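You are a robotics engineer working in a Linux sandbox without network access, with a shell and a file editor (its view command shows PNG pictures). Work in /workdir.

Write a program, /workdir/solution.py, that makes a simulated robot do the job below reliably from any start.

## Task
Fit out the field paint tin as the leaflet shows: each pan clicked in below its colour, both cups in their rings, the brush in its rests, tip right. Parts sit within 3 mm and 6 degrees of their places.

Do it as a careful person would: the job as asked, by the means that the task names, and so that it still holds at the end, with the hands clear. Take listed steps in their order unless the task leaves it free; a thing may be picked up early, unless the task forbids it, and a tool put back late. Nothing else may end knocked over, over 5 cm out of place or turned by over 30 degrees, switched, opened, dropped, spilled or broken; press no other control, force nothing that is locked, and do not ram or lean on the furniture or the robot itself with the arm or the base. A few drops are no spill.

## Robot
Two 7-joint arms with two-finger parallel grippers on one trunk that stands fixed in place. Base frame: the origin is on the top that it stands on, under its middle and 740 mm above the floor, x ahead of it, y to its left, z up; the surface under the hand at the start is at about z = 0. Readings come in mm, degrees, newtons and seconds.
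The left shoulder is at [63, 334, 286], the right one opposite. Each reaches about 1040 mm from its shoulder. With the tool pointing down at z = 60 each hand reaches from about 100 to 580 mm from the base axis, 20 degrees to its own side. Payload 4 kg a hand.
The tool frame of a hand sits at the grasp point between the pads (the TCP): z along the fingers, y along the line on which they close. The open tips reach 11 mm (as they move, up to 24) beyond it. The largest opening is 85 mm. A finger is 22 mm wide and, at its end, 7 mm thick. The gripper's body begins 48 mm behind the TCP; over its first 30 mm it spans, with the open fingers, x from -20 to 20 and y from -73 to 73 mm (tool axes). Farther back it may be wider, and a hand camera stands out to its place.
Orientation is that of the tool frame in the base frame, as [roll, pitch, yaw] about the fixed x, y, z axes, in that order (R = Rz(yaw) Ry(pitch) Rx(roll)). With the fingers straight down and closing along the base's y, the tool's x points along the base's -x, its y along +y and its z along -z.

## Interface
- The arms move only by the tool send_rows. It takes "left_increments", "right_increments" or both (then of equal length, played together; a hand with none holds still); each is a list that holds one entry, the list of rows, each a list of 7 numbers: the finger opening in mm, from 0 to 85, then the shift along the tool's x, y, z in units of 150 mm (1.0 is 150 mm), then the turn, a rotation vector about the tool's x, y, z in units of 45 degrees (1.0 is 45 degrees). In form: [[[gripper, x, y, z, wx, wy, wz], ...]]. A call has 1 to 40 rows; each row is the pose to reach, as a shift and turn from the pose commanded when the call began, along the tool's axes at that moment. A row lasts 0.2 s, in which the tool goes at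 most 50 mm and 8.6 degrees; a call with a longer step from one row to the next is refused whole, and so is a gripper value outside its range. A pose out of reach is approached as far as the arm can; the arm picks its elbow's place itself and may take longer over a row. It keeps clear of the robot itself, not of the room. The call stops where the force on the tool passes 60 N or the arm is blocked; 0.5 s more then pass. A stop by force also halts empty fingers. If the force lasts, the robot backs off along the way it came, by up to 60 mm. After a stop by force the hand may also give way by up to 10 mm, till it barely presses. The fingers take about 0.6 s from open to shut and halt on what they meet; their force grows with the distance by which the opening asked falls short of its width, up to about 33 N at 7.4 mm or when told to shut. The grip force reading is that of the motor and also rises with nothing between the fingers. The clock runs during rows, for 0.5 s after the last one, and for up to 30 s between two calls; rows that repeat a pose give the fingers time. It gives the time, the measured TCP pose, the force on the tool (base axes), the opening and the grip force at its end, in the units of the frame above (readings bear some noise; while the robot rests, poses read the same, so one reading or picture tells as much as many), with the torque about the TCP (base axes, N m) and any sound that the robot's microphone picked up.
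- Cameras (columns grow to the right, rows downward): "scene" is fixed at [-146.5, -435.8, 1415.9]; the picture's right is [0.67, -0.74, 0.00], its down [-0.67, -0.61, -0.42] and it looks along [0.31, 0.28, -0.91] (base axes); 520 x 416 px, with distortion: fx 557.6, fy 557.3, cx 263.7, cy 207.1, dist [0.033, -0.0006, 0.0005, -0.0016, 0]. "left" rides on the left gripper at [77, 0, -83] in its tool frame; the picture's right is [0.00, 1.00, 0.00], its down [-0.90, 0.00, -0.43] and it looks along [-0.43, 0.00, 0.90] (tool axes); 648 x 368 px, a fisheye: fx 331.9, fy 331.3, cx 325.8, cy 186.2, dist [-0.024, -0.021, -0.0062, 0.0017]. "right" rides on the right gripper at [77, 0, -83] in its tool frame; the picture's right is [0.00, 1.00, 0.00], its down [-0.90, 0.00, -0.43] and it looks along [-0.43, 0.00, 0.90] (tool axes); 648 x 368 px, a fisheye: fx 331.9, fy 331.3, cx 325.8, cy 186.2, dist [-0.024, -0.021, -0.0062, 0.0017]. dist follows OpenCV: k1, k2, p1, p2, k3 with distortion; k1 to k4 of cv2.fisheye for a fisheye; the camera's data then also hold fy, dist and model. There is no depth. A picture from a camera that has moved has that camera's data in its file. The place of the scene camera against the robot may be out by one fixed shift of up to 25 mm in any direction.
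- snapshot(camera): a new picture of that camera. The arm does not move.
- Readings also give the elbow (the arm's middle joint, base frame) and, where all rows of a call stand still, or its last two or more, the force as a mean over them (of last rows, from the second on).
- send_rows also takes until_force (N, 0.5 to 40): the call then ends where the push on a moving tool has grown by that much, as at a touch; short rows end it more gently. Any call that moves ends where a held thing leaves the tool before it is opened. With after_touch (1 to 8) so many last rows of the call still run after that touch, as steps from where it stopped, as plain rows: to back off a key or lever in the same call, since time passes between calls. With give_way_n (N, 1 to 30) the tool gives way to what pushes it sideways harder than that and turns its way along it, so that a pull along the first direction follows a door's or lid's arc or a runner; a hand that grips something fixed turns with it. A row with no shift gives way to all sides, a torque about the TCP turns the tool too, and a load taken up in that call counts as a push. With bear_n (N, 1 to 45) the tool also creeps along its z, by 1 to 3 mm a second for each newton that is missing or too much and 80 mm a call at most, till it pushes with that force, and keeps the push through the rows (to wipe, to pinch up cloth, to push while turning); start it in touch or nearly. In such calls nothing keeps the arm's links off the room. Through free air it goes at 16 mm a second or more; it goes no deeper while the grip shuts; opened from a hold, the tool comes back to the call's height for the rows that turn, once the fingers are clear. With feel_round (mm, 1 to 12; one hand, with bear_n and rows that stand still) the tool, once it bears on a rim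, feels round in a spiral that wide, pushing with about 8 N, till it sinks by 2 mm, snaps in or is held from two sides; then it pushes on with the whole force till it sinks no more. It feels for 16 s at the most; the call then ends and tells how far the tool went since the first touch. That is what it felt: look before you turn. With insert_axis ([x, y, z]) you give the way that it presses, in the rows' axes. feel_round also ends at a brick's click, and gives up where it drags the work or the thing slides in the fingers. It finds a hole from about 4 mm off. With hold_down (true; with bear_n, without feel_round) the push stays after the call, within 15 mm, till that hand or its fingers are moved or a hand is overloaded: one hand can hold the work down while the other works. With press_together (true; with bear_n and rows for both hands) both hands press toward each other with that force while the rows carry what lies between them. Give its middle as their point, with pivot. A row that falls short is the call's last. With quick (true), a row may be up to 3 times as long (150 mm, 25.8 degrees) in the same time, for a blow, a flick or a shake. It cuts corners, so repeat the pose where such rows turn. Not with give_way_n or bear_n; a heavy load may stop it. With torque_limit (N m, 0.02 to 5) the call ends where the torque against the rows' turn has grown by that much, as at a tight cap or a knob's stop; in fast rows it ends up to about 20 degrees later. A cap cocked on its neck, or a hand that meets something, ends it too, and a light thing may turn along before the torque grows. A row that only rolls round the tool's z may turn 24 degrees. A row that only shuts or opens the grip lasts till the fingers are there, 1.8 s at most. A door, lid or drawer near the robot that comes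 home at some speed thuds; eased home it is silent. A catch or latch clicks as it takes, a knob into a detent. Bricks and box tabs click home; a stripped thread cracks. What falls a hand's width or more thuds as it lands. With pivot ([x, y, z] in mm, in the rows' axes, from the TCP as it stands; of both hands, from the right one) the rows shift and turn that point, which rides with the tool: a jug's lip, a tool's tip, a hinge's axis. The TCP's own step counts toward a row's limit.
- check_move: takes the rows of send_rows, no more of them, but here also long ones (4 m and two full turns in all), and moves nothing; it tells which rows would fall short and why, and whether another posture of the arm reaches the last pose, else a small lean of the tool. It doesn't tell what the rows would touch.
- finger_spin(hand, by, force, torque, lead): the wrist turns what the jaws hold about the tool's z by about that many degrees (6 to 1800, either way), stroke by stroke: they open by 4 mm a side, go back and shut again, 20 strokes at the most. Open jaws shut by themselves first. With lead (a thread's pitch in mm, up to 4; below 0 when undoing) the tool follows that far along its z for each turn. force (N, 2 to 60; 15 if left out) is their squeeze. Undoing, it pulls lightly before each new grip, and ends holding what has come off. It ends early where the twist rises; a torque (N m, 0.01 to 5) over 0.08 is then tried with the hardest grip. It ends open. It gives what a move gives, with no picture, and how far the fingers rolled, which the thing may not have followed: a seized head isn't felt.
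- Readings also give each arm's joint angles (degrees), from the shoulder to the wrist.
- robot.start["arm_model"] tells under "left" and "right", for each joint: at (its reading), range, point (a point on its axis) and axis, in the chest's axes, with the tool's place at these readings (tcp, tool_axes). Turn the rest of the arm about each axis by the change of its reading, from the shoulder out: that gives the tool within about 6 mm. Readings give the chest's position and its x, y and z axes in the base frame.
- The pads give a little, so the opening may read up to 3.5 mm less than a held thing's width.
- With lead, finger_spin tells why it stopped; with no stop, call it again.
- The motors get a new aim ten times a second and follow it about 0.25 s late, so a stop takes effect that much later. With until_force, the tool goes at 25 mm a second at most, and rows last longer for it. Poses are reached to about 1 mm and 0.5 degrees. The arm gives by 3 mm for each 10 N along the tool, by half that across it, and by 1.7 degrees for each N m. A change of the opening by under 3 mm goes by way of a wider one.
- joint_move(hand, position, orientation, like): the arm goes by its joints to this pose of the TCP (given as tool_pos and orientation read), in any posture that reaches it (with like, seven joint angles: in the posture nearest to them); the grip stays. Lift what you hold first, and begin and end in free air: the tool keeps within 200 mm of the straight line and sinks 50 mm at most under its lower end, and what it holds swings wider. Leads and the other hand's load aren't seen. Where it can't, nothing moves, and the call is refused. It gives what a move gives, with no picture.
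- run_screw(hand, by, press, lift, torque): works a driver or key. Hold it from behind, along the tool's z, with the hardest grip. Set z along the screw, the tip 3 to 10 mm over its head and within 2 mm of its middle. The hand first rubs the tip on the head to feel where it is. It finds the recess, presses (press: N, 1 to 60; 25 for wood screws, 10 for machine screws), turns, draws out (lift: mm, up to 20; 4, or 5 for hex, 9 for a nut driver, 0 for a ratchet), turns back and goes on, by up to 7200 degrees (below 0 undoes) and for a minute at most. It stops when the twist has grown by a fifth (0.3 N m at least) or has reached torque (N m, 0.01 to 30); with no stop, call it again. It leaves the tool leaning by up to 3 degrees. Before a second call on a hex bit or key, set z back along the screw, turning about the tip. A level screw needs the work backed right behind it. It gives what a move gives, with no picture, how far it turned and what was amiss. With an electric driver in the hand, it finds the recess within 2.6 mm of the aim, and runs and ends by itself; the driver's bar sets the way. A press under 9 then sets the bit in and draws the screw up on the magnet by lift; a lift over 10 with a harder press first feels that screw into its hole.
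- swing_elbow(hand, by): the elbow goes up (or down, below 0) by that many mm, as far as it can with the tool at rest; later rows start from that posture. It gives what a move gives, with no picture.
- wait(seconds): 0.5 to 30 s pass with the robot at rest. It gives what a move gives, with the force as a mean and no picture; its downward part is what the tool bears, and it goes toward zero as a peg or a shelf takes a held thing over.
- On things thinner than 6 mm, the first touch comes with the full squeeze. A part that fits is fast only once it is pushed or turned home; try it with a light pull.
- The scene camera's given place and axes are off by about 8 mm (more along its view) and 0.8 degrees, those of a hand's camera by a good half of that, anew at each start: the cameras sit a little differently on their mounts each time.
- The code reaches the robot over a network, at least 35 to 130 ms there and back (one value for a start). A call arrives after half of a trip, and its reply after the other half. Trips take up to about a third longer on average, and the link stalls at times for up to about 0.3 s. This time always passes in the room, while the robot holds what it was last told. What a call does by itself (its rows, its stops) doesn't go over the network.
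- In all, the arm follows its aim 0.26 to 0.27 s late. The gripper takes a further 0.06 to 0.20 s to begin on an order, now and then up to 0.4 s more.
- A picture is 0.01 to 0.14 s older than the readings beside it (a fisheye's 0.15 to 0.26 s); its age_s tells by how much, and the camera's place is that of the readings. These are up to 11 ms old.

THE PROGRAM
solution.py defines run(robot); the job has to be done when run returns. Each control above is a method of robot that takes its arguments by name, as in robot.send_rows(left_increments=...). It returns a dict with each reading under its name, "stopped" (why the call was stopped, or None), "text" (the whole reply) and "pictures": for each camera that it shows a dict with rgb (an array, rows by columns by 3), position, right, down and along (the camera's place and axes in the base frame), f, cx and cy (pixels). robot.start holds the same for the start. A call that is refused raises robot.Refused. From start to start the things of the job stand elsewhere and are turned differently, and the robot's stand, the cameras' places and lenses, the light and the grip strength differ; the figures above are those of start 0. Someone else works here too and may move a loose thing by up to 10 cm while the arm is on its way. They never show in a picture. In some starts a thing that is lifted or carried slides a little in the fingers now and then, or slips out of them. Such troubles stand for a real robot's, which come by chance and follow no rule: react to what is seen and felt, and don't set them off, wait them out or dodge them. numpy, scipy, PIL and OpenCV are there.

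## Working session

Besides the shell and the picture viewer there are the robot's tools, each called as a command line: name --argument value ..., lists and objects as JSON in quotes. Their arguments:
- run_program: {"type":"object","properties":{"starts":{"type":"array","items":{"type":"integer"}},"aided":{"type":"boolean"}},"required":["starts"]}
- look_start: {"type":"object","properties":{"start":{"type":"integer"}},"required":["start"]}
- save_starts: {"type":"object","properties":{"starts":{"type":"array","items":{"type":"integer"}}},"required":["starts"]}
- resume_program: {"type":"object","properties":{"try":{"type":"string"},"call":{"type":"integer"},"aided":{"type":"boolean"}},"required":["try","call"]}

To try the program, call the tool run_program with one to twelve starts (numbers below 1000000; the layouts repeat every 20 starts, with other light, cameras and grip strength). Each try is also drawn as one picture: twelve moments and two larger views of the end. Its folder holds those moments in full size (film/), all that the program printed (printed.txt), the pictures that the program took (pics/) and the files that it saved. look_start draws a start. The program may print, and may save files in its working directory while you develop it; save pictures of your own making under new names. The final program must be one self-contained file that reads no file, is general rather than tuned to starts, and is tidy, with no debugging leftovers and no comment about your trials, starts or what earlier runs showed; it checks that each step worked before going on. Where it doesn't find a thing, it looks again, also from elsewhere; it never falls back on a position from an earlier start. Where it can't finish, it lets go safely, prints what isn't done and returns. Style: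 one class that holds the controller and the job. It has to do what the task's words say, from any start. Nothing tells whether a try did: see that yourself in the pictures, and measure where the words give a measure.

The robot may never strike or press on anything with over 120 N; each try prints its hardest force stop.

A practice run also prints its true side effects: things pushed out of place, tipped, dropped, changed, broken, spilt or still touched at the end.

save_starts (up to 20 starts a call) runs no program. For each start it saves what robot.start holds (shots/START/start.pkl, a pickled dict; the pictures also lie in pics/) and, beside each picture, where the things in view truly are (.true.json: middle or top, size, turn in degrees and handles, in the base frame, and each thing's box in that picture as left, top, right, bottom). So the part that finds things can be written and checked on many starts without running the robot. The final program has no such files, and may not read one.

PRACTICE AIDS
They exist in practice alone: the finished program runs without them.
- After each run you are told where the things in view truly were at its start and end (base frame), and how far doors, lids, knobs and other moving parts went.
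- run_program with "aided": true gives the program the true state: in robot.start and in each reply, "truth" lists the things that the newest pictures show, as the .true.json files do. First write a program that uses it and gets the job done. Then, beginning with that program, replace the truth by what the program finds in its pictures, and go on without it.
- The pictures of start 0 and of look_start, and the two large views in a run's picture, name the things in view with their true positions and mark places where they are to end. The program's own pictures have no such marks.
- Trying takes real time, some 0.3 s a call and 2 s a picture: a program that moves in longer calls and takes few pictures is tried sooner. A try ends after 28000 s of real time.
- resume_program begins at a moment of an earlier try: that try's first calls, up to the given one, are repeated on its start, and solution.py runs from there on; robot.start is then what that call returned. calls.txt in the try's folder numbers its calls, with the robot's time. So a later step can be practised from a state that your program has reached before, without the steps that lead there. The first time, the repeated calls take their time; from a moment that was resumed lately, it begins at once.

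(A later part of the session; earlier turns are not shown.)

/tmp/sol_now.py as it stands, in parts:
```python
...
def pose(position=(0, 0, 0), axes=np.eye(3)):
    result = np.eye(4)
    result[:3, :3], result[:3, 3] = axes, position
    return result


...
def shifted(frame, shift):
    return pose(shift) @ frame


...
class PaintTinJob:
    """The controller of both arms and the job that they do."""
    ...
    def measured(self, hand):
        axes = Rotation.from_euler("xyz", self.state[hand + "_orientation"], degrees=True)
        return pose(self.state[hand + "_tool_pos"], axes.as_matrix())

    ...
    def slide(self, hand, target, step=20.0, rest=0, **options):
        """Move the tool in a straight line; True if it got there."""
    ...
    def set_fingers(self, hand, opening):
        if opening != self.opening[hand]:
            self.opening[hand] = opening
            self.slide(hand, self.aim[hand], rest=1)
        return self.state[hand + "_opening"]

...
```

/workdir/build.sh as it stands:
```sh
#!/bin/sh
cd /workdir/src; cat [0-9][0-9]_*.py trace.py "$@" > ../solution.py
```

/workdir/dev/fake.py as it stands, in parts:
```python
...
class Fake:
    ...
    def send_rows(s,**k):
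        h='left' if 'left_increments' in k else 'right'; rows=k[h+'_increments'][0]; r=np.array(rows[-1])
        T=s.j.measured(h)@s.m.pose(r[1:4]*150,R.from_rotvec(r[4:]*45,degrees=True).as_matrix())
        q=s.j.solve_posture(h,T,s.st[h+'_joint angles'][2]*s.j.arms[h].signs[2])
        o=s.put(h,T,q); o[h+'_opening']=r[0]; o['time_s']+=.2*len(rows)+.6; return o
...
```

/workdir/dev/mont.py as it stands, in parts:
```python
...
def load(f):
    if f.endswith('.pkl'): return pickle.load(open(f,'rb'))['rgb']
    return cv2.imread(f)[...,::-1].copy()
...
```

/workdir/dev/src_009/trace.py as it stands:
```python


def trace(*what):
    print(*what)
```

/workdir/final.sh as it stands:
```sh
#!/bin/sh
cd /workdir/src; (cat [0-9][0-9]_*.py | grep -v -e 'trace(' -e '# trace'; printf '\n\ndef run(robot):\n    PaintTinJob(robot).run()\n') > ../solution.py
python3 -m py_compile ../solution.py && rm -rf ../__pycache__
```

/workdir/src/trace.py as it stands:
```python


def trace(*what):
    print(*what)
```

```bash
cd /workdir; head -60 runs/018_start213/printed.txt; cat /tmp/reach13.txt /tmp/reach2.txt
```

```text
tin right [ 304.39 -130.3    -0.63] -0.06 [-7.09  0.66 -6.55 -0.1   0.41 -0.16]
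tin left [ 304.69 -130.52    0.4 ] 0.06 [ 1.   -2.64 -4.48 -0.   -0.22  0.03]
  fit cup [ 459. -400.   35.] [0. 0. 1.] 2 36 0.95
  fit cup [461.  68.  35.] [ 0. -0.  1.] 2 29 0.9
  fit brush [ 348. -355.   30.] [-0.  0.  1.] 3 84 0.86
  fit pan [ 379. -430.   25.] [ 0. -0.  1.] 2 45 0.98
  fit pan [390. 179.  25.] [ 0. -0.  1.] 2 36 0.93
  fit pan [ 225. -491.   25.] [-0. -0.  1.] 2 43 0.95
  fit pan [219. 160.  25.] [-0.  0.  1.] 3 65 0.97
  fit pan [398.  62.  25.] [-0. -0.  1.] 2 41 0.98
  fit pan [158.  70.   7.] [-0.  0.  1.] 3 50 0.95
  fit pan [320. 179.  25.] [-0.  0.  1.] 2 45 0.95
  fit pan [ 154. -468.    7.] [-0.  0. -1.] 3 22 0.89
  fit pan [344.  80.  25.] [-0. -0.  1.] 2 43 0.98
plan pan 1 117.2 left None [320. 179.  25.] [-0.  0.  1.] lean 0 cost 1
  confirm [-0.1  0.1  0. ] 0.1 32 0.98
  press [-0.4  0.5 -0.1] True
examine pan [ 154. -468.    7.] [([154.0, -469.0, 7.0], [0.0, 0.0, -1.0], 24, 0.83), ([153.0, -469.0, 5.0], [-0.0, 0.0, -1.0], 21, 0.86)]
plan pan 2 179.9 right 1 [ 154. -469.    7.] [ 0.  0. -1.] lean 30 cost 64 [ 304. -480.   29.] [ 1. -0.  0.]
  confirm [ 0.1  0.3 -0.1] 4.2 5 0.68
  confirm [0.1 0.1 0. ] 0.3 10 0.9
plan pan 2 222.7 right 0 [ 305. -480.   29.] [ 1. -0.  0.] lean 30 cost 47 [ 304. -480.   25.] [0. 0. 1.]
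  confirm [-0.4 -1.  -0.3] 0.7 14 0.66
  confirm [-0.1 -0.8  0. ] 0.2 27 0.95
plan pan 2 262.2 right None [ 304. -481.   25.] [-0.  0.  1.] lean 0 cost -1
  confirm [-0.4  0.3 -0. ] 0.4 28 0.95
  press [ 0.7 -0.2 -0.1] True
plan pan 3 292.5 left None [219. 160.  25.] [-0.  0.  1.] lean 5 cost 13
  confirm [ 0.2  0.4 -0. ] 0.1 27 0.88
travel stopped stopped (left hand): the held thing left the tool; the commanded pose is now the measured one
A pan slipped out of the left hand.
  fit pan [305.  37.  34.] [0.  0.3 1. ] 3 52 0.96
examine pan [305.  37.  34.] [([305.0, 37.0, 34.0], [0.0, 0.3, 0.9], 43, 0.87), ([305.0, 37.0, 34.0], [0.0, 0.3, 0.9], 43, 0.87)]
plan pan 3 381.0 left 0 [305.  37.  34.] [0.  0.3 0.9] lean 3 cost 24 [264. 119.  25.] [0. 0. 1.]
  confirm [-0.1  0.1  0.1] 0.1 19 0.73
travel stopped stopped (left hand): the held thing left the tool; the commanded pose is now the measured one
A pan slipped out of the left hand.
  fit pan [298. 112.  24.] [ 0.  0. -1.] 3 35 0.91
examine pan [298. 112.  24.] [([298.0, 113.0, 24.0], [0.0, 0.0, -1.0], 35, 0.93)]
plan pan 3 441.7 left 1 [298. 113.  24.] [ 0.  0. -1.] lean 45 cost 61 [304. 159.  29.] [-1.  0.  0.]
  confirm [-0.  -0.5 -0. ] 0.8 12 0.92
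refused left [313. 108.  94.] [314. 178.  92.]
  confirm [1.3 1.9 0. ] 0.7 4 0.56
plan pan 3 491.5 left 0 [305. 161.  29.] [-1. -0.  0.] lean 60 cost 53 [304. 159.  25.] [0. 0. 1.]
  confirm [-1.8 -2.8 -0.1] 0.7 23 0.94
  confirm [ 0.1 -0.3  0.1] 0.6 23 0.85
plan pan 3 531.3 left None [304. 159.  25.] [0. 0. 1.] lean 0 cost 5
  confirm [ 0.1  0.2 -0. ] 0.1 32 0.98
  press [ 0.5 -0.1  0. ] True
plan pan 4 558.0 left None [390. 179.  25.] [ 0. -0.  1.] lean 0 cost 3
  confirm [-0.1 -0.3  0.1] 0.2 32 0.98
  press [ 0.6 -0.6  0.2] True
plan pan 5 582.8 right None [ 379. -430.   25.] [ 0. -0.  1.] lean 0 cost 2
  confirm [-0.1 -0.7 -0.1] 0.3 29 0.97
  press [ 0.8 -0.6 -0.3] True
plan pan 6 623.4 left None [398.  62.  25.] [-0. -0.  1.] lean 0 cost 3
  confirm [-0.4 -0.2  0. ] 0.1 32 0.98
  press [ 0.5 -0.4  0.3] True
plan pan 7 665.9 left 0 [158.  70.   7.] [-0.  0.  1.] lean 0 cost 29 [204.  59.  25.] [0. 0. 1.]
  confirm [-0.2  0.5 -0. ] 0.1 30 0.98
tin [ 305. -130.]
      540  460  380  300  220  140   60  -20 -100 -180 -260 -340 -420 -500 -580
 170  lll  lll                                                    rrr  r-r  rrr
 100  lll  lll                                                    rrr  rrr  rrr
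  30  lll  lll                                                    rlr  rrr  rrr
 -40  lll  lll                                                    rrr  rrr  rrr
-110  lll  lll                                                    rrr  rrr  rrr
-180  ---   #   lll  lll  lll  lll  lll  rlr  lrr   #   rrr  rrr  rrr  rrr  rrr
-250  ---   #   --r  rrl  lrr   #   lll  llr  lrr   #    #   rrr  rrr  rrr  rrr
-320  ---  ---  rr-  rll  l-l   #    #   lll  lrr  r--  r-r  rrr  rrr  rrr  rrr
tin [255. -80.]
      540  460  380  300  220  140   60  -20 -100 -180 -260 -340 -420 -500 -580
 170  lll  lll                                                    rrr  rrr  rrr
 100  lll  lll                                                    rrr  rrr  rrr
  30  lll  lll                                                    rrr  rrr  rrr
 -40  l-l  lll                                                    rrr  rrr  rrr
-110  l-l  ll-                                                    rrr  rrr  rrr
-180  -ll   #    #   rrl  lll  l-l  ---  llr  llr  --r   #   rrr  rrr  rrr  rrr
-250  ---  ---   #   lll  rrl   #    #   lll  lrr  l-l   #   rrr  rrr  rrr  rrr
-320  ---  ---  ---  rrl  rrr  ---   #   lll  lll  r-r  rrr  rrr  rrr  rrr  rrr
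```

View /workdir/runs/018_start213/film.png

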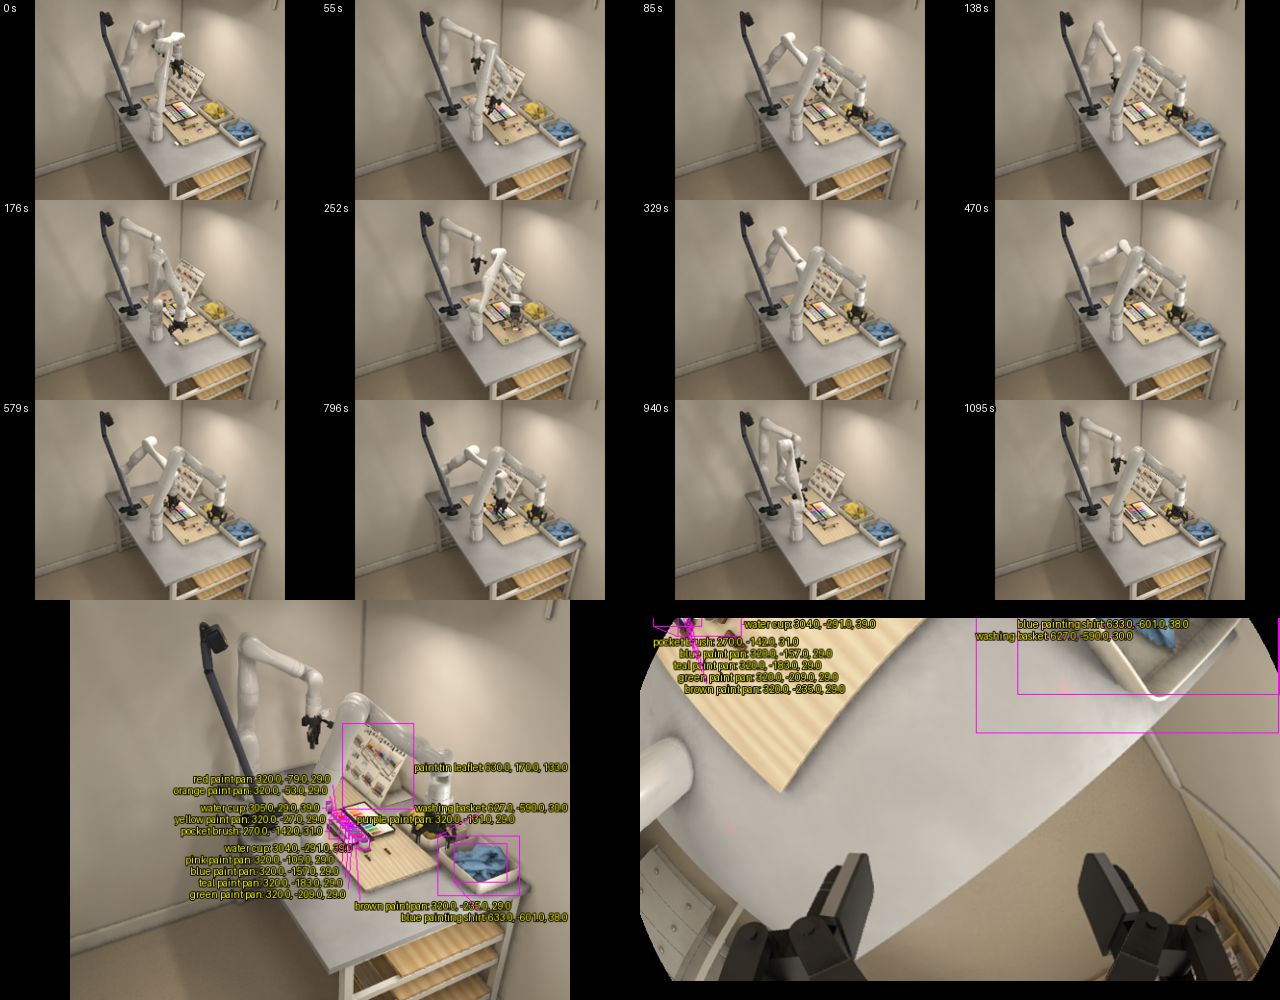

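```bash
cd /workdir; awk '{printf "%s:%s:%s ", $1,int($2),substr($4,1,2)} END{print ""}' runs/017_start213/calls.txt | fold -w 220 | tail -32; python3 - <<'E'
import json,glob
print(' '.join('%s(%d,%d,%d)'%(f.split('/')[-1][:5],*json.load(open(f))['position']) for f in sorted(glob.glob('runs/017_start213/pics/*.json'),key=lambda f:int(f.split('/')[-1].split('_')[0]))[50:]))
E
```

```text
89:sn 195:517:jo 196:522:jo 197:523:se 198:523:sn 199:529:jo 200:530:se 201:530:sn 202:533:jo 203:534:jo 204:535:se 205:535:sn 206:567:jo 207:571:jo 208:572:se 209:572:sn 210:576:jo 211:577:jo 212:578:se 213:578:sn 214:5
81:jo 215:582:se 216:582:sn 217:584:jo 218:585:se 219:585:sn 220:587:jo 221:588:se 222:588:sn 223:591:jo 224:591:se 225:592:sn 226:608:jo 227:612:jo 228:613:se 229:613:sn 230:616:jo 231:616:se 232:616:sn 233:620:jo 234:6
21:se 235:621:sn 236:624:jo 237:624:se 238:625:sn 239:627:jo 240:628:se 241:628:sn 242:630:jo 243:630:se 244:631:sn 245:645:se 246:648:jo 247:649:se 248:649:sn 249:650:se 250:652:se 251:653:se 252:656:se 253:671:jo 254:6
71:se 255:672:sn 256:674:se 257:677:se 258:677:se 259:679:se 260:680:se 261:681:se 262:682:se 263:685:jo 264:686:se 265:686:sn 266:688:se 267:689:se 268:691:se 269:693:se 270:696:jo 271:697:se 272:697:sn 273:699:se 274:7
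02:se 275:704:se 276:705:se 277:706:se 278:717:jo 279:725:jo 280:726:se 281:726:sn 282:728:se 283:729:se 284:731:se 285:734:se 286:737:jo 287:738:se 288:738:sn 289:740:se 290:743:se 291:744:se 292:746:se 293:747:se 294:7
59:jo 295:769:jo 296:769:se 297:769:sn 298:771:se 299:772:se 300:774:se 301:777:se 302:779:jo 303:780:se 304:780:sn 305:782:se 306:785:se 307:785:se 308:787:se 309:789:se 310:790:se 311:793:jo 312:794:se 313:794:sn 314:7
96:se 315:798:se 316:800:se 317:803:se 318:807:jo 319:808:se 320:808:sn 321:810:se 322:813:se 323:814:se 324:815:se 325:816:se 326:817:se 327:819:se 328:829:jo 329:837:jo 330:837:se 331:837:sn 332:839:se 333:841:se 334:8
42:se 335:845:se 336:849:jo 337:850:se 338:850:sn 339:852:se 340:854:se 341:860:se 342:862:se 343:865:se 344:865:jo 345:866:se 346:866:sn 347:868:se 348:871:se 349:872:se 350:873:se 351:875:se 352:876:se 353:877:se 354:8
85:jo 355:894:jo 356:895:se 357:895:sn 358:896:se 359:898:se 360:899:se 361:902:se 362:905:jo 363:906:se 364:906:sn 365:908:se 366:911:se 367:912:se 368:913:se 369:915:se 370:925:jo 371:929:jo 372:930:se 373:931:se 374:9
31:sn 375:934:jo 376:935:se 377:935:sn 378:937:jo 379:938:se 380:938:sn 381:942:jo 382:943:se 383:943:sn 384:945:jo 385:946:se 386:946:sn 387:948:jo 388:948:se 389:949:sn 390:961:jo 391:965:jo 392:966:se 393:967:se 394:9
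67:sn 395:971:jo 396:972:se 397:972:sn 398:974:jo 399:974:se 400:974:sn 401:977:jo 402:977:se 403:978:sn 404:991:jo 405:997:jo 406:998:se 407:998:sn 408:1004:jo 409:1005:se 410:1005:sn 411:1008:jo 412:1011:jo 413:1012:se
 414:1012:sn 415:1042:jo 416:1048:jo 417:1048:se 418:1048:sn 419:1055:jo 420:1056:se 421:1056:sn 422:1059:jo 423:1060:se 424:1060:sn 425:1096:jo 426:1102:jo 427:1103:se 428:1103:sn 429:1109:jo 430:1110:se 431:1110:sn 432
:1112:jo 433:1115:jo 434:1116:se 435:1116:sn 436:1140:jo 437:1145:jo 438:1146:se 439:1146:sn 440:1152:jo 441:1153:se 442:1153:sn 443:1156:jo 444:1157:jo 445:1158:se 446:1158:sn 447:1192:jo 448:1196:jo 449:1197:se 450:119
7:sn 451:1201:jo 452:1202:jo 453:1203:se 454:1203:sn 455:1206:jo 456:1207:se 457:1207:sn 458:1209:jo 459:1209:se 460:1210:sn 461:1212:jo 462:1213:se 463:1213:sn 464:1215:jo 465:1216:se 466:1216:sn 467:1234:jo 468:1237:jo
 469:1238:se 470:1238:sn 471:1241:jo 472:1242:se 473:1242:sn 474:1246:jo 475:1247:se 476:1247:sn 477:1249:jo 478:1250:se 479:1250:sn 480:1252:jo 481:1253:se 482:1253:sn 483:1255:jo 484:1256:se 485:1256:sn 486:1279:jo 487
:1283:jo 488:1283:se 489:1283:sn 490:1286:jo 491:1287:se 492:1287:sn 493:1289:jo 494:1290:se 495:1290:sn 496:1294:jo 497:1295:se 498:1295:sn 499:1297:jo 500:1298:se 501:1298:sn 502:1300:jo 503:1301:se 504:1301:sn 505:131
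3:jo 506:1317:jo 507:1318:se 508:1318:sn 509:1322:jo 510:1323:se 511:1323:sn 512:1324:jo 513:1325:se 514:1325:sn 515:1327:jo 516:1328:se 517:1328:sn 518:1342:jo 519:1348:jo 520:1349:se 521:1349:sn 522:1355:jo 523:1355:se
 524:1355:sn 525:1359:jo 526:1362:jo 527:1363:se 528:1363:sn 529:1391:jo 530:1396:jo 531:1397:se 532:1397:sn 533:1403:jo 534:1404:se 535:1404:sn 536:1407:jo 537:1408:se 538:1408:sn 539:1444:jo 540:1450:jo 541:1451:se 542
:1451:sn 543:1457:jo 544:1458:se 545:1458:sn 546:1460:jo 547:1463:jo 548:1464:se 549:1464:sn 550:1489:jo 551:1494:jo 552:1494:se 553:1494:sn 554:1501:jo 555:1501:se 556:1502:sn 557:1504:jo 558:1506:jo 559:1507:se 560:150
7:sn 561:1539:jo 562:1543:jo 563:1544:se 564:1544:sn 565:1547:jo 566:1549:jo 567:1549:se 568:1549:sn 569:1553:jo 570:1553:se 571:1553:sn 572:1556:jo 573:1556:se 574:1557:sn 575:1559:jo 576:1560:se 577:1560:sn 578:1562:jo
 579:1563:se 580:1563:sn 581:1579:jo 582:1583:jo 583:1584:se 584:1584:sn 585:1587:jo 586:1588:se 587:1588:sn 588:1592:jo 589:1592:se 590:1592:sn 591:1595:jo 592:1596:se 593:1596:sn 594:1598:jo 595:1599:se 596:1599:sn 597
:1601:jo 598:1601:se 599:1602:sn 600:1622:jo 601:1626:jo 602:1627:se 603:1627:sn 604:1629:jo 605:1630:se 606:1630:sn 607:1633:jo 608:1633:se 609:1633:sn 610:1637:jo 611:1638:se 612:1638:sn 613:1640:jo 614:1641:se 615:164
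1:sn 616:1643:jo 617:1644:se 618:1644:sn 619:1656:jo 620:1659:jo 621:1660:se 622:1660:sn 623:1664:jo 624:1665:se 625:1665:sn 626:1667:jo 627:1668:se 628:1668:sn 629:1670:jo 630:1671:se 631:1671:sn 632:1683:jo 633:1690:jo
 634:1691:se 635:1691:sn 636:1697:jo 637:1697:se 638:1697:sn 639:1701:jo 640:1704:jo 641:1704:se 642:1705:sn 643:1731:jo 644:1737:jo 645:1737:se 646:1738:sn 647:1744:jo 648:1745:se 649:1745:sn 650:1748:jo 651:1749:se 652
:1749:sn 653:1785:jo 654:1791:jo 655:1792:se 656:1792:sn 657:1798:jo 658:1799:se 659:1799:sn 660:1801:jo 661:1804:jo 662:1805:se 663:1805:sn 664:1829:jo 665:1834:jo 666:1835:se 667:1835:sn 668:1841:jo 669:1842:se 670:184
2:sn 671:1844:jo 672:1846:jo 673:1847:se 674:1847:sn 675:1879:jo 676:1883:jo 677:1883:se 678:1884:sn 679:1887:jo 680:1888:jo 681:1889:se 682:1889:sn 683:1892:jo 684:1893:se 685:1893:sn 686:1895:jo 687:1896:se 688:1896:sn
 689:1898:jo 690:1899:se 691:1899:sn 692:1902:jo 693:1903:se 694:1903:sn 695:1920:jo 696:1921:se 697:1921:sn 698:1928:jo 699:1928:se 700:1929:sn 701:1931:jo 702:1932:se 703:1932:sn 704:1938:jo 705:1942:jo 706:1943:se 707
:1943:sn 708:1945:jo 709:1946:se 710:1946:sn 711:1950:jo 712:1951:se 713:1951:sn 714:1954:jo 715:1954:se 716:1954:sn 717:1957:jo 718:1957:se 719:1957:sn 720:1960:jo 721:1960:se 722:1960:sn 723:1975:se 724:1991:jo 725:199
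2:se 726:1992:sn 727:1994:se 728:1995:se 729:1997:se 730:1999:se 731:2002:jo 732:2003:se 733:2003:sn 734:2005:se 735:2008:se 736:2009:se 737:2010:se 738:2012:se 739:2022:jo 740:2033:jo 741:2034:se 742:2034:sn 743:2035:se
 744:2037:se 745:2038:se 746:2041:se 747:2043:jo 748:2044:se 749:2044:sn 750:2046:se 751:2048:se 752:2059:se 753:2060:se 754:2061:se 755:2067:jo 756:2068:se 757:2069:se 758:2069:sn 759:2076:jo 760:2077:se 761:2077:sn 762
:2080:se 763:2082:jo 764:2085:jo 765:2086:se 766:2086:sn 767:2088:se 768:2089:se 769:2091:se 770:2093:se 771:2104:jo 772:2105:se 773:2105:sn 774:2106:se 775:2110:se 776:2111:se 777:2113:se 778:2117:jo 779:2119:se 780:212
0:se 781:2120:sn 782:2127:jo 783:2128:se 784:2128:sn 785:2141:jo 
213_l(260,30,181) 216_l(282,-83,199) 221_r(507,-190,181) 224_r(375,-114,180) 228_r(419,-233,199) 233_l(508,-70,181) 236_l(375,5,181) 240_l(397,-109,199) 245_r(127,-159,255) 249_r(184,-320,247) 252_r(194,-538,255) 255_r(374,-538,254) 258_r(454,-329,254) 261_r(275,-338,254) 266_l(128,-102,255) 269_l(122,58,255) 272_l(193,278,255) 275_l(373,277,255) 278_l(453,67,255) 281_l(273,79,255) 286_l(158,136,178) 293_l(320,-12,185) 304_l(400,255,171) 311_l(321,-27,179) 321_r(384,-507,170) 328_r(320,-208,178) 338_l(374,134,173) 345_l(319,-80,181) 354_l(194,85,190) 362_l(320,-135,198) 373_r(152,-572,149) 381_r(319,-310,156) 389_r(318,-310,157) 401_l(364,154,171) 408_l(319,-158,178) 418_r(367,-130,238) 421_r(256,-131,237) 424_r(181,-220,254) 428_r(177,-398,254) 431_r(274,-458,254) 434_r(403,-399,254) 439_l(183,-42,255) 442_l(177,137,255) 445_l(272,197,255) 448_l(403,137,255) 453_r(392,-215,181) 456_r(258,-139,180) 460_r(303,-260,199) 464_l(392,-46,180) 468_l(259,30,181) 471_l(282,-83,199) 475_r(506,-191,181) 478_r(374,-114,180) 483_r(418,-234,199) 487_l(507,-70,180) 490_l(374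,5,181) 494_l(397,-108,199) 499_r(126,-159,254) 503_r(183,-320,247) 506_r(194,-539,254) 509_r(374,-539,255) 512_r(453,-329,254) 515_r(274,-338,254) 519_l(127,-102,255) 522_l(122,58,255) 525_l(192,277,254) 528_l(372,278,254) 531_l(452,67,255) 535_l(271,79,255) 539_r(367,-131,238) 542_r(256,-130,237) 545_r(181,-220,254) 548_r(176,-398,254) 551_r(273,-459,255) 554_r(403,-398,255) 558_l(184,-42,255) 562_l(177,137,255) 565_l(272,197,254) 568_l(403,137,255) 572_r(392,-215,181) 575_r(259,-139,180) 579_r(303,-260,199) 584_l(392,-46,181) 587_l(259,30,181) 590_l(282,-84,199) 594_r(507,-190,181) 597_r(374,-115,181) 601_r(418,-235,198) 606_l(507,-71,180) 609_l(374,5,181) 613_l(397,-109,199) 617_r(126,-159,254) 621_r(183,-320,247) 624_r(194,-539,254) 627_r(373,-539,255) 630_r(454,-329,254) 633_r(273,-338,254) 638_l(129,-103,255) 641_l(122,58,255) 644_l(192,277,254) 647_l(372,278,254) 650_l(452,67,255) 653_l(272,78,255) 657_r(367,-130,238) 660_r(256,-130,236) 663_r(182,-220,255) 666_r(177,-399,254) 669_r(273,-459,254) 672_r(404,-399,254) 676_l(183,-42,255) 680_l(177,137,255) 683_l(272,197,255) 686_l(403,136,255) 690_r(392,-216,180) 693_r(259,-139,181) 697_r(303,-259,199) 701_l(392,-46,181) 704_l(259,30,181) 707_l(282,-83,199) 712_r(507,-191,180) 715_r(374,-114,180) 719_r(417,-234,199) 723_l(507,-71,181) 726_l(375,5,181) 730_l(397,-109,199) 735_r(126,-160,254) 739_r(183,-320,247) 742_r(194,-539,254) 745_r(374,-539,255) 748_r(454,-329,254) 751_r(273,-338,254) 754_r(290,-493,185) 757_r(157,-444,206) 760_r(157,-539,207) 764_l(128,-102,255) 767_l(122,57,255) 770_l(191,278,255) 773_l(371,277,255) 776_l(452,67,255) 779_l(272,78,255) 784_l(422,135,182) 791_l(265,93,189) 800_r(420,-466,182) 807_r(265,-356,189) 816_r(423,-130,214) 819_r(266,-104,237) 824_r(252,-355,172) 832_r(269,-45,173) 840_r(421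,-130,215) 843_r(266,-103,238)
```

```bash
cd /workdir; cat > solution.py <<'E'
def run(robot):
    print(sorted(robot.start))
    print(robot.start["text"])
    for t in robot.start.get("truth", []):
        if "green" in t["name"] or "teal" in t["name"]:
            print(t)
E
```

```text
(no output)
```

resume_program --try "017_start213" --call 350 --aided true

```text
start 213: the program ran to its end; ended at 874 s after 0 calls; force stops 0; side effects: none; picture: runs/019_start213/film.png
truly, at the start (base frame, mm): water cup middle [461.0, 69.0, 35.0], turned -117.0 degrees; water cup middle [460.0, -400.0, 35.0], turned -90.0 degrees; pocket brush middle [349.0, -355.0, 30.0], turned -90.0 degrees; yellow paint pan middle [320.0, 180.0, 25.0], turned -83.0 degrees; orange paint pan middle [154.0, -468.0, 7.0], turned 6.0 degrees; red paint pan middle [219.0, 161.0, 25.0], turned -159.0 degrees; pink paint pan middle [390.0, 180.0, 25.0], turned -98.0 degrees; purple paint pan middle [380.0, -430.0, 25.0], turned -86.0 degrees; blue paint pan middle [398.0, 63.0, 25.0], turned -72.0 degrees; teal paint pan middle [158.0, 71.0, 7.0], turned 22.0 degrees; green paint pan middle [226.0, -491.0, 25.0], turned -131.0 degrees; brown paint pan middle [344.0, 81.0, 25.0], turned -105.0 degrees; field paint tin lid middle [423.0, -130.0, 28.0], turned to -0.0 degrees (shut 180.0, open 0.0); field paint tin middle [305.0, -130.0, 26.0], turned -90.0 degrees; drawing board middle [345.0, -130.0, 15.0], turned -90.0 degrees; paint tin leaflet middle [630.0, 170.0, 133.0], turned -90.0 degrees
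truly, at the end (base frame, mm): water cup middle [461.0, 69.0, 35.0], turned -117.0 degrees; water cup middle [460.0, -400.0, 35.0], turned -90.0 degrees; pocket brush middle [348.0, -355.0, 30.0], turned -90.0 degrees; yellow paint pan middle [320.0, -26.0, 29.0], turned -90.0 degrees; orange paint pan middle [-12.0, -520.0, 7.0], turned 80.0 degrees; red paint pan middle [320.0, -78.0, 29.0], turned 90.0 degrees; pink paint pan middle [320.0, -104.0, 29.0], turned -90.0 degrees; purple paint pan middle [320.0, -130.0, 29.0], turned -90.0 degrees; blue paint pan middle [320.0, -156.0, 29.0], turned -90.0 degrees; teal paint pan middle [320.0, -182.0, 29.0], turned 90.0 degrees; green paint pan middle [321.0, -208.0, 30.0], turned -90.0 degrees; brown paint pan middle [344.0, 81.0, 25.0], turned -105.0 degrees; field paint tin middle [304.0, -130.0, 26.0], turned -90.0 degrees; drawing board middle [345.0, -130.0, 15.0], turned -90.0 degrees; field paint tin lid middle [423.0, -130.0, 28.0], turned to -0.0 degrees (shut 180.0, open 0.0); yellow painting shirt middle [621.0, -289.0, 38.0]
truly, parts that move: field paint tin lid turns from 180 (shut) to 0 (open) degrees: -0 at the start, -0 to -0 on the way, -0 at the end
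['arm_model', 'chest axes', 'chest position', 'left_elbow', 'left_force', 'left_grip_force', 'left_joint angles', 'left_mean force', 'left_opening', 'left_orientation', 'left_tool_pos', 'left_wrist_torque', 'pictures', "right joints allow a turn about the tool's z of", 'right_elbow', 'right_force', 'right_grip_force', 'right_joint angles', 'right_mean force', 'right_opening', 'right_orientation', 'right_tool_pos', 'right_wrist_torque', 'stopped', 'text', 'time_s', 'truth']
time_s: 873.9
left_tool_pos: [370.1, 285.2, 230.1]
left_orientation: [180.0, 0.1, -44.7]
left_force: [1.1, -0.4, -0.2]
left_mean force: [-0.22, 0.23, 0.11]
left_wrist_torque: [-0.02, 0.01, -0.04]
left_opening: 43.8
left_grip_force: 0.0
left_joint angles: [7.1, 6.3, -1.0, 115.2, 0.2, 58.6, 36.5]
left_elbow: [105.8, 328.0, 704.1]
right_tool_pos: [320.8, -215.8, 53.9]
right_orientation: [179.9, 15.4, -90.1]
right_force: [-0.6, 0.2, 0.6]
right_mean force: [0.23, 0.02, 0.07]
right_wrist_torque: [0.03, 0.0, 0.02]
right_opening: 43.9
right_grip_force: 0.1
right_joint angles: [0.0, 28.0, -8.7, 139.6, -46.8, 15.5, -52.2]
right_elbow: [254.9, -335.4, 660.3]
right joints allow a turn about the tool's z of: [150.0, -360.0]
chest position: [-0.1, 0.1, 285.8]
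chest axes: [[1.0, 0.0, 0.0], [0.0, 1.0, 0.0], [0.0, 0.0, 1.0]]
{'name': 'teal paint pan', 'centre': [320.0, -182.0, 29.0], 'size': [22.0, 36.0, 14.0], 'yaw': 90.0, 'tilt': 0, 'foot_top_z': [22.0, 36.0]}
{'name': 'green paint pan', 'centre': [321.0, -208.0, 30.0], 'size': [22.0, 36.0, 14.0], 'yaw': -90.0, 'tilt': 0, 'foot_top_z': [23.0, 37.0]}
```

resume_program --try "017_start213" --call 348 --aided true

```text
start 213: the program ran to its end; ended at 872 s after 0 calls; force stops 0; side effects: tin body is still touched; tin green is still touched; picture: runs/020_start213/film.png
truly, at the start (base frame, mm): water cup middle [461.0, 69.0, 35.0], turned -117.0 degrees; water cup middle [460.0, -400.0, 35.0], turned -90.0 degrees; pocket brush middle [349.0, -355.0, 30.0], turned -90.0 degrees; yellow paint pan middle [320.0, 180.0, 25.0], turned -83.0 degrees; orange paint pan middle [154.0, -468.0, 7.0], turned 6.0 degrees; red paint pan middle [219.0, 161.0, 25.0], turned -159.0 degrees; pink paint pan middle [390.0, 180.0, 25.0], turned -98.0 degrees; purple paint pan middle [380.0, -430.0, 25.0], turned -86.0 degrees; blue paint pan middle [398.0, 63.0, 25.0], turned -72.0 degrees; teal paint pan middle [158.0, 71.0, 7.0], turned 22.0 degrees; green paint pan middle [226.0, -491.0, 25.0], turned -131.0 degrees; brown paint pan middle [344.0, 81.0, 25.0], turned -105.0 degrees; field paint tin lid middle [423.0, -130.0, 28.0], turned to -0.0 degrees (shut 180.0, open 0.0); field paint tin middle [305.0, -130.0, 26.0], turned -90.0 degrees; drawing board middle [345.0, -130.0, 15.0], turned -90.0 degrees; paint tin leaflet middle [630.0, 170.0, 133.0], turned -90.0 degrees
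truly, at the end (base frame, mm): water cup middle [461.0, 69.0, 35.0], turned -117.0 degrees; water cup middle [460.0, -400.0, 35.0], turned -90.0 degrees; pocket brush middle [348.0, -355.0, 30.0], turned -90.0 degrees; yellow paint pan middle [320.0, -26.0, 29.0], turned -90.0 degrees; orange paint pan middle [-12.0, -520.0, 7.0], turned 80.0 degrees; red paint pan middle [320.0, -78.0, 29.0], turned 90.0 degrees; pink paint pan middle [320.0, -104.0, 29.0], turned -90.0 degrees; purple paint pan middle [320.0, -130.0, 29.0], turned -90.0 degrees; blue paint pan middle [320.0, -156.0, 29.0], turned -90.0 degrees; teal paint pan middle [320.0, -182.0, 29.0], turned 90.0 degrees; green paint pan middle [320.0, -208.0, 29.0], turned -90.0 degrees; brown paint pan middle [344.0, 81.0, 25.0], turned -105.0 degrees; field paint tin middle [304.0, -130.0, 26.0], turned -90.0 degrees; drawing board middle [345.0, -130.0, 15.0], turned -90.0 degrees; field paint tin lid middle [423.0, -130.0, 28.0], turned to -0.0 degrees (shut 180.0, open 0.0); yellow painting shirt middle [621.0, -289.0, 38.0]
truly, parts that move: field paint tin lid turns from 180 (shut) to 0 (open) degrees: -0 at the start, -0 to -0 on the way, -0 at the end
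['arm_model', 'chest axes', 'chest position', 'heard', 'left_elbow', 'left_force', 'left_grip_force', 'left_joint angles', 'left_opening', 'left_orientation', 'left_tool_pos', 'left_wrist_torque', 'pictures', "right joints allow a turn about the tool's z of", 'right_elbow', 'right_force', 'right_grip_force', 'right_joint angles', 'right_opening', 'right_orientation', 'right_tool_pos', 'right_wrist_torque', 'stopped', 'text', 'time_s', 'truth']
time_s: 871.7
left_tool_pos: [370.1, 285.2, 230.1]
left_orientation: [180.0, 0.1, -44.7]
left_force: [1.1, -0.4, -0.2]
left_wrist_torque: [-0.03, 0.03, 0.02]
left_opening: 43.9
left_grip_force: 0.0
left_joint angles: [7.1, 6.3, -1.0, 115.2, 0.2, 58.6, 36.5]
left_elbow: [102.8, 328.2, 704.8]
right_tool_pos: [320.2, -215.7, 52.0]
right_orientation: [-179.9, 15.0, -90.1]
right_force: [1.2, -1.0, 4.0]
right_wrist_torque: [-0.22, 0.01, 0.01]
right_opening: 36.3
right_grip_force: 25.9
right_joint angles: [0.1, 28.3, -9.2, 139.9, -47.4, 14.3, -52.0]
right_elbow: [260.1, -333.1, 656.9]
right joints allow a turn about the tool's z of: [150.0, -360.0]
chest position: [-0.1, 0.1, 285.8]
chest axes: [[1.0, 0.0, 0.0001], [0.0, 1.0, 0.0], [-0.0001, 0.0, 1.0]]
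heard: snap
{'name': 'teal paint pan', 'centre': [320.0, -182.0, 29.0], 'size': [22.0, 36.0, 14.0], 'yaw': 90.0, 'tilt': 0, 'foot_top_z': [22.0, 36.0]}
{'name': 'green paint pan', 'centre': [320.0, -208.0, 29.0], 'size': [22.0, 36.0, 14.0], 'yaw': -90.0, 'tilt': 0, 'foot_top_z': [22.0, 36.0]}
```

resume_program --try "017_start213" --call 342 --aided true

```text
start 213: the program ran to its end; ended at 863 s after 0 calls; force stops 0; side effects: tin body is still touched; tin green is still touched; picture: runs/021_start213/film.png
truly, at the start (base frame, mm): water cup middle [461.0, 69.0, 35.0], turned -117.0 degrees; water cup middle [460.0, -400.0, 35.0], turned -90.0 degrees; pocket brush middle [349.0, -355.0, 30.0], turned -90.0 degrees; yellow paint pan middle [320.0, 180.0, 25.0], turned -83.0 degrees; orange paint pan middle [154.0, -468.0, 7.0], turned 6.0 degrees; red paint pan middle [219.0, 161.0, 25.0], turned -159.0 degrees; pink paint pan middle [390.0, 180.0, 25.0], turned -98.0 degrees; purple paint pan middle [380.0, -430.0, 25.0], turned -86.0 degrees; blue paint pan middle [398.0, 63.0, 25.0], turned -72.0 degrees; teal paint pan middle [158.0, 71.0, 7.0], turned 22.0 degrees; green paint pan middle [226.0, -491.0, 25.0], turned -131.0 degrees; brown paint pan middle [344.0, 81.0, 25.0], turned -105.0 degrees; field paint tin lid middle [423.0, -130.0, 28.0], turned to -0.0 degrees (shut 180.0, open 0.0); field paint tin middle [305.0, -130.0, 26.0], turned -90.0 degrees; drawing board middle [345.0, -130.0, 15.0], turned -90.0 degrees; paint tin leaflet middle [630.0, 170.0, 133.0], turned -90.0 degrees
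truly, at the end (base frame, mm): water cup middle [461.0, 69.0, 35.0], turned -117.0 degrees; water cup middle [460.0, -400.0, 35.0], turned -90.0 degrees; pocket brush middle [348.0, -355.0, 30.0], turned -90.0 degrees; yellow paint pan middle [320.0, -26.0, 29.0], turned -90.0 degrees; orange paint pan middle [-12.0, -520.0, 7.0], turned 80.0 degrees; red paint pan middle [320.0, -78.0, 29.0], turned 90.0 degrees; pink paint pan middle [320.0, -104.0, 29.0], turned -90.0 degrees; purple paint pan middle [320.0, -130.0, 29.0], turned -90.0 degrees; blue paint pan middle [320.0, -156.0, 29.0], turned -90.0 degrees; teal paint pan middle [320.0, -182.0, 29.0], turned 90.0 degrees; green paint pan middle [320.0, -209.0, 29.0], turned -90.0 degrees; brown paint pan middle [344.0, 81.0, 25.0], turned -105.0 degrees; field paint tin middle [304.0, -130.0, 26.0], turned -90.0 degrees; drawing board middle [345.0, -130.0, 15.0], turned -90.0 degrees; field paint tin lid middle [423.0, -130.0, 28.0], turned to -0.0 degrees (shut 180.0, open 0.0); yellow painting shirt middle [621.0, -289.0, 38.0]
truly, parts that move: field paint tin lid turns from 180 (shut) to 0 (open) degrees: -0 at the start, -0 to -0 on the way, -0 at the end
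['arm_model', 'chest axes', 'chest position', 'left_elbow', 'left_force', 'left_grip_force', 'left_joint angles', 'left_opening', 'left_orientation', 'left_tool_pos', 'left_wrist_torque', 'pictures', "right joints allow a turn about the tool's z of", 'right_elbow', 'right_force', 'right_grip_force', 'right_joint angles', 'right_opening', 'right_orientation', 'right_tool_pos', 'right_wrist_torque', 'stopped', 'stopped in row 8 (right hand)', 'text', 'time_s', 'truth']
time_s: 862.6
left_tool_pos: [370.1, 285.2, 230.1]
left_orientation: [180.0, 0.1, -44.7]
left_force: [1.1, -0.4, -0.2]
left_wrist_torque: [-0.03, 0.03, 0.02]
left_opening: 43.9
left_grip_force: 0.0
left_joint angles: [7.1, 6.3, -1.0, 115.2, 0.2, 58.6, 36.5]
left_elbow: [102.8, 328.2, 704.8]
right_tool_pos: [320.5, -216.0, 52.0]
right_orientation: [-180.0, 14.8, -90.1]
right_force: [-0.7, 0.7, 0.4]
right_wrist_torque: [-0.01, 0.0, 0.02]
right_opening: 36.3
right_grip_force: 25.9
right_joint angles: [0.6, 28.2, -8.9, 139.8, -46.3, 14.5, -53.3]
right_elbow: [259.1, -331.1, 656.9]
right joints allow a turn about the tool's z of: [150.0, -360.0]
chest position: [-0.1, 0.1, 285.8]
chest axes: [[1.0, 0.0, 0.0], [0.0, 1.0, 0.0], [0.0, 0.0, 1.0]]
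stopped in row 8 (right hand): the force on the tool changed by as much as was asked; the commanded pose now lies on the row's line, as far along as the tool got
{'name': 'teal paint pan', 'centre': [320.0, -182.0, 29.0], 'size': [22.0, 36.0, 14.0], 'yaw': 90.0, 'tilt': 0, 'foot_top_z': [22.0, 36.0]}
{'name': 'green paint pan', 'centre': [320.0, -209.0, 29.0], 'size': [22.0, 36.0, 14.0], 'yaw': -90.0, 'tilt': 0, 'foot_top_z': [22.0, 36.0]}
```

resume_program --try "017_start213" --call 341 --aided true

```text
start 213: the program ran to its end; ended at 860 s after 0 calls; force stops 0; side effects: tin body is still touched; tin green is still touched; picture: runs/022_start213/film.png
truly, at the start (base frame, mm): water cup middle [461.0, 69.0, 35.0], turned -117.0 degrees; water cup middle [460.0, -400.0, 35.0], turned -90.0 degrees; pocket brush middle [349.0, -355.0, 30.0], turned -90.0 degrees; yellow paint pan middle [320.0, 180.0, 25.0], turned -83.0 degrees; orange paint pan middle [154.0, -468.0, 7.0], turned 6.0 degrees; red paint pan middle [219.0, 161.0, 25.0], turned -159.0 degrees; pink paint pan middle [390.0, 180.0, 25.0], turned -98.0 degrees; purple paint pan middle [380.0, -430.0, 25.0], turned -86.0 degrees; blue paint pan middle [398.0, 63.0, 25.0], turned -72.0 degrees; teal paint pan middle [158.0, 71.0, 7.0], turned 22.0 degrees; green paint pan middle [226.0, -491.0, 25.0], turned -131.0 degrees; brown paint pan middle [344.0, 81.0, 25.0], turned -105.0 degrees; field paint tin lid middle [423.0, -130.0, 28.0], turned to -0.0 degrees (shut 180.0, open 0.0); field paint tin middle [305.0, -130.0, 26.0], turned -90.0 degrees; drawing board middle [345.0, -130.0, 15.0], turned -90.0 degrees; paint tin leaflet middle [630.0, 170.0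, 133.0], turned -90.0 degrees
truly, at the end (base frame, mm): water cup middle [461.0, 69.0, 35.0], turned -117.0 degrees; water cup middle [460.0, -400.0, 35.0], turned -90.0 degrees; pocket brush middle [348.0, -355.0, 30.0], turned -90.0 degrees; yellow paint pan middle [320.0, -26.0, 29.0], turned -90.0 degrees; orange paint pan middle [-12.0, -520.0, 7.0], turned 80.0 degrees; red paint pan middle [320.0, -78.0, 29.0], turned 90.0 degrees; pink paint pan middle [320.0, -104.0, 29.0], turned -90.0 degrees; purple paint pan middle [320.0, -130.0, 29.0], turned -90.0 degrees; blue paint pan middle [320.0, -156.0, 29.0], turned -90.0 degrees; teal paint pan middle [320.0, -182.0, 29.0], turned 90.0 degrees; green paint pan middle [320.0, -207.0, 29.0], turned -90.0 degrees; brown paint pan middle [344.0, 81.0, 25.0], turned -105.0 degrees; field paint tin middle [304.0, -130.0, 26.0], turned -90.0 degrees; drawing board middle [345.0, -130.0, 15.0], turned -90.0 degrees; field paint tin lid middle [423.0, -130.0, 28.0], turned to -0.0 degrees (shut 180.0, open 0.0); yellow painting shirt middle [621.0, -289.0, 38.0]
truly, parts that move: field paint tin lid turns from 180 (shut) to 0 (open) degrees: -0 at the start, -0 to -0 on the way, -0 at the end
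['arm_model', 'chest axes', 'chest position', 'left_elbow', 'left_force', 'left_grip_force', 'left_joint angles', 'left_mean force', 'left_opening', 'left_orientation', 'left_tool_pos', 'left_wrist_torque', 'pictures', "right joints allow a turn about the tool's z of", 'right_elbow', 'right_force', 'right_grip_force', 'right_joint angles', 'right_mean force', 'right_opening', 'right_orientation', 'right_tool_pos', 'right_wrist_torque', 'stopped', 'stopped in row 2 (right hand)', 'text', 'the right tool went since the first touch', 'time_s', 'truth']
time_s: 860.5
left_tool_pos: [370.1, 285.2, 230.1]
left_orientation: [180.0, 0.1, -44.7]
left_force: [1.1, -0.4, -0.2]
left_mean force: [-0.12, 0.12, 0.06]
left_wrist_torque: [-0.02, 0.01, -0.04]
left_opening: 43.8
left_grip_force: 0.0
left_joint angles: [7.1, 6.3, -1.0, 115.2, 0.2, 58.6, 36.5]
left_elbow: [105.8, 328.0, 704.1]
right_tool_pos: [320.0, -214.5, 52.0]
right_orientation: [-180.0, 14.7, -90.1]
right_force: [-0.6, 0.3, 1.9]
right_mean force: [1.45, -1.17, 7.86]
right_wrist_torque: [0.02, -0.01, 0.03]
right_opening: 35.9
right_grip_force: 25.5
right_joint angles: [0.8, 28.2, -9.0, 139.8, -46.2, 14.4, -53.7]
right_elbow: [255.9, -333.4, 659.3]
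right joints allow a turn about the tool's z of: [150.0, -360.0]
the right tool went since the first touch: [0.2, 1.2, -0.7]
chest position: [-0.1, 0.1, 285.8]
chest axes: [[1.0, 0.0, 0.0], [0.0, 1.0, 0.0], [0.0, 0.0, 1.0]]
stopped in row 2 (right hand): it sank and bears again, or is held from two sides; the commanded pose is now the measured one
{'name': 'teal paint pan', 'centre': [320.0, -182.0, 29.0], 'size': [22.0, 36.0, 14.0], 'yaw': 90.0, 'tilt': 0, 'foot_top_z': [22.0, 36.0]}
{'name': 'green paint pan', 'centre': [320.0, -207.0, 29.0], 'size': [22.0, 36.0, 14.0], 'yaw': -90.0, 'tilt': 0, 'foot_top_z': [22.0, 36.0]}
```

```bash
cd /workdir; cp solution.py dev/probe.py; ./final.sh; wc -l solution.py; cd dev; cat > t_snap.py <<'E'
import pickle,glob,sys,numpy as np
from scipy.spatial.transform import Rotation as R
rows=[]
for run in sorted(glob.glob('/workdir/runs/01[1-8]_*/log.pkl')):
    f=open(run,'rb'); L=[]
    while True:
        try: n,a,r=pickle.load(f)
        except EOFError: break
        if isinstance(r,dict): r.pop('pictures',None); L.append((n,a,r))
    for i,(n,a,r) in enumerate(L):
        if n=='send_rows' and 'snap' in r['text']:
            h='left' if 'left_increments' in a else 'right'
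            s='%s %d %s %s z %.1f F %.1f'%(run.split('/')[-2],i,h[0],'stop' if r['stopped'] else '    ',r[h+'_tool_pos'][2],r[h+'_force'][2])
            worst=0;rise=0
            for n2,a2,r2 in L[i+1:i+3]:
                s+=' | dz %.1f F %.1f op %.0f'%(r2[h+'_tool_pos'][2]-r[h+'_tool_pos'][2],r2[h+'_force'][2],r2[h+'_opening'])
                rise=max(rise,r2[h+'_tool_pos'][2]-r[h+'_tool_pos'][2])
                if r2[h+'_opening']>40: break
            rows.append((rise,s))
print(len(rows)); print(np.histogram([r for r,_ in rows],bins=[-1,.3,.6,1,1.5,2,3,10]))
for r,s in sorted(rows)[::-1][:25]: print(s)
print()
for r,s in rows[-10:]: print(s)
E
python3 t_snap.py
```

```text
1639 solution.py
128
(array([117,   2,   3,   5,   1,   0,   0]), array([-1. ,  0.3,  0.6,  1. ,  1.5,  2. ,  3. , 10. ]))
013_start124 226 l      z 51.6 F 4.7 | dz 0.1 F -4.1 op 36 | dz 1.9 F 0.4 op 44
018_start213 305 l      z 53.1 F 5.5 | dz 0.1 F -1.0 op 36 | dz 1.2 F 0.2 op 44
014_start135 150 l      z 51.3 F 6.8 | dz 0.0 F 0.0 op 36 | dz 1.1 F 1.1 op 44
013_start124 98 l      z 52.3 F 7.0 | dz 0.0 F -2.6 op 36 | dz 1.1 F -0.3 op 44
018_start213 272 l      z 51.6 F 5.4 | dz 0.0 F -1.6 op 36 | dz 1.0 F -0.6 op 44
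014_start138 101 l      z 52.8 F 5.7 | dz 0.0 F 0.6 op 36 | dz 1.0 F 0.8 op 44
014_start130 99 l      z 53.6 F 6.9 | dz 0.0 F -1.5 op 36 | dz 0.9 F 0.2 op 44
013_start129 185 l      z 52.2 F 5.1 | dz 0.0 F 1.4 op 36 | dz 0.9 F 0.5 op 44
013_start120 219 l      z 51.5 F 4.3 | dz 0.0 F -0.3 op 36 | dz 0.9 F 0.4 op 44
013_start124 194 l stop z 50.7 F -2.1 | dz 0.5 F -0.2 op 44
013_start120 170 l      z 51.1 F 6.0 | dz 0.0 F 0.7 op 36 | dz 0.4 F 0.2 op 44
013_start126 228 l      z 50.9 F 6.0 | dz 0.0 F 0.1 op 36 | dz 0.2 F -0.4 op 44
014_start136 253 r stop z 51.1 F -0.2 | dz 0.2 F 0.4 op 44
014_start130 196 l      z 51.4 F 4.4 | dz 0.1 F 0.6 op 36 | dz 0.0 F 0.4 op 44
014_start130 82 l      z 51.2 F 7.4 | dz 0.0 F 0.1 op 36 | dz 0.1 F 0.4 op 44
014_start122 233 l      z 51.2 F 6.3 | dz 0.1 F 0.1 op 36 | dz 0.0 F 0.7 op 44
014_start122 147 r      z 51.7 F 5.8 | dz 0.0 F 0.7 op 36 | dz 0.1 F 0.5 op 44
018_start213 67 l stop z 51.8 F 0.2 | dz -0.1 F 0.7 op 44
018_start213 370 l stop z 54.8 F 1.2 | dz 0.0 F 0.2 op 44
018_start213 353 r stop z 52.8 F 1.3 | dz 0.0 F -0.3 op 44
018_start213 336 l      z 51.8 F 7.0 | dz 0.0 F 2.1 op 36 | dz -1.1 F 0.7 op 44
018_start213 289 r stop z 50.6 F 0.1 | dz 0.0 F -0.1 op 44
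018_start213 257 l stop z 52.1 F 0.4 | dz -0.1 F 0.3 op 44
018_start213 137 r stop z 50.7 F 0.3 | dz 0.0 F -0.1 op 44
015_start110 181 r stop z 54.6 F 0.3 | dz -0.2 F 0.4 op 43

015_start110 181 r stop z 54.6 F 0.3 | dz -0.2 F 0.4 op 43
018_start213 67 l stop z 51.8 F 0.2 | dz -0.1 F 0.7 op 44
018_start213 137 r stop z 50.7 F 0.3 | dz 0.0 F -0.1 op 44
018_start213 257 l stop z 52.1 F 0.4 | dz -0.1 F 0.3 op 44
018_start213 272 l      z 51.6 F 5.4 | dz 0.0 F -1.6 op 36 | dz 1.0 F -0.6 op 44
018_start213 289 r stop z 50.6 F 0.1 | dz 0.0 F -0.1 op 44
018_start213 305 l      z 53.1 F 5.5 | dz 0.1 F -1.0 op 36 | dz 1.2 F 0.2 op 44
018_start213 336 l      z 51.8 F 7.0 | dz 0.0 F 2.1 op 36 | dz -1.1 F 0.7 op 44
018_start213 353 r stop z 52.8 F 1.3 | dz 0.0 F -0.3 op 44
018_start213 370 l stop z 54.8 F 1.2 | dz 0.0 F 0.2 op 44
```

```bash
cd /workdir; cat > src/run_pull.py <<'E'


def run(robot):
    np.set_printoptions(suppress=True, linewidth=200, legacy="1.25")
    j = PaintTinJob(robot)
    h = "right"

    def say(tag):
        s = j.state
        print(tag, s[h + "_tool_pos"], s[h + "_force"], s[h + "_opening"], s.get("heard"), s["stopped"],
              [(t["name"][:5], t["centre"], t["tilt"]) for t in s.get("truth", []) if t["name"][:5] in ("green", "teal ", "field")][:3])

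    say("start")
    j.opening[h] = 44
    j.slide(h, j.aim[h], rest=1); say("open")
    base = pose((320.2, -215.7, 52.0), j.aim[h][:3, :3])
    for name, dy in (("green", 0), ("teal", 26)):
        at = shifted(base, (0, dy, 0))
        j.slide(h, shifted(at, 20 * Z) if dy else at, step=5); j.slide(h, at, step=3, until_force=6)
        j.set_fingers(h, 0); say(name + " gripped")
        for k in range(9):
            j.state = robot.send_rows(right_increments=[[[0, *(j.aim[h][2, :3] * 1.2 / 150).tolist(), 0, 0, 0]] * 2])
            say("  pull %.1f" % (1.2 * k + 1.2))
            if j.state[h + "_tool_pos"][2] > 57:
                break
        j.aim[h] = j.measured(h)
        j.slide(h, shifted(at, -3.5 * Z), step=1.5, rest=1, until_force=8); say("pressed")
        j.set_fingers(h, 44); say("opened")
        j.slide(h, shifted(at, 20 * Z), step=5); say("up")
E
./build.sh run_pull.py
```

```text
(no output)
```

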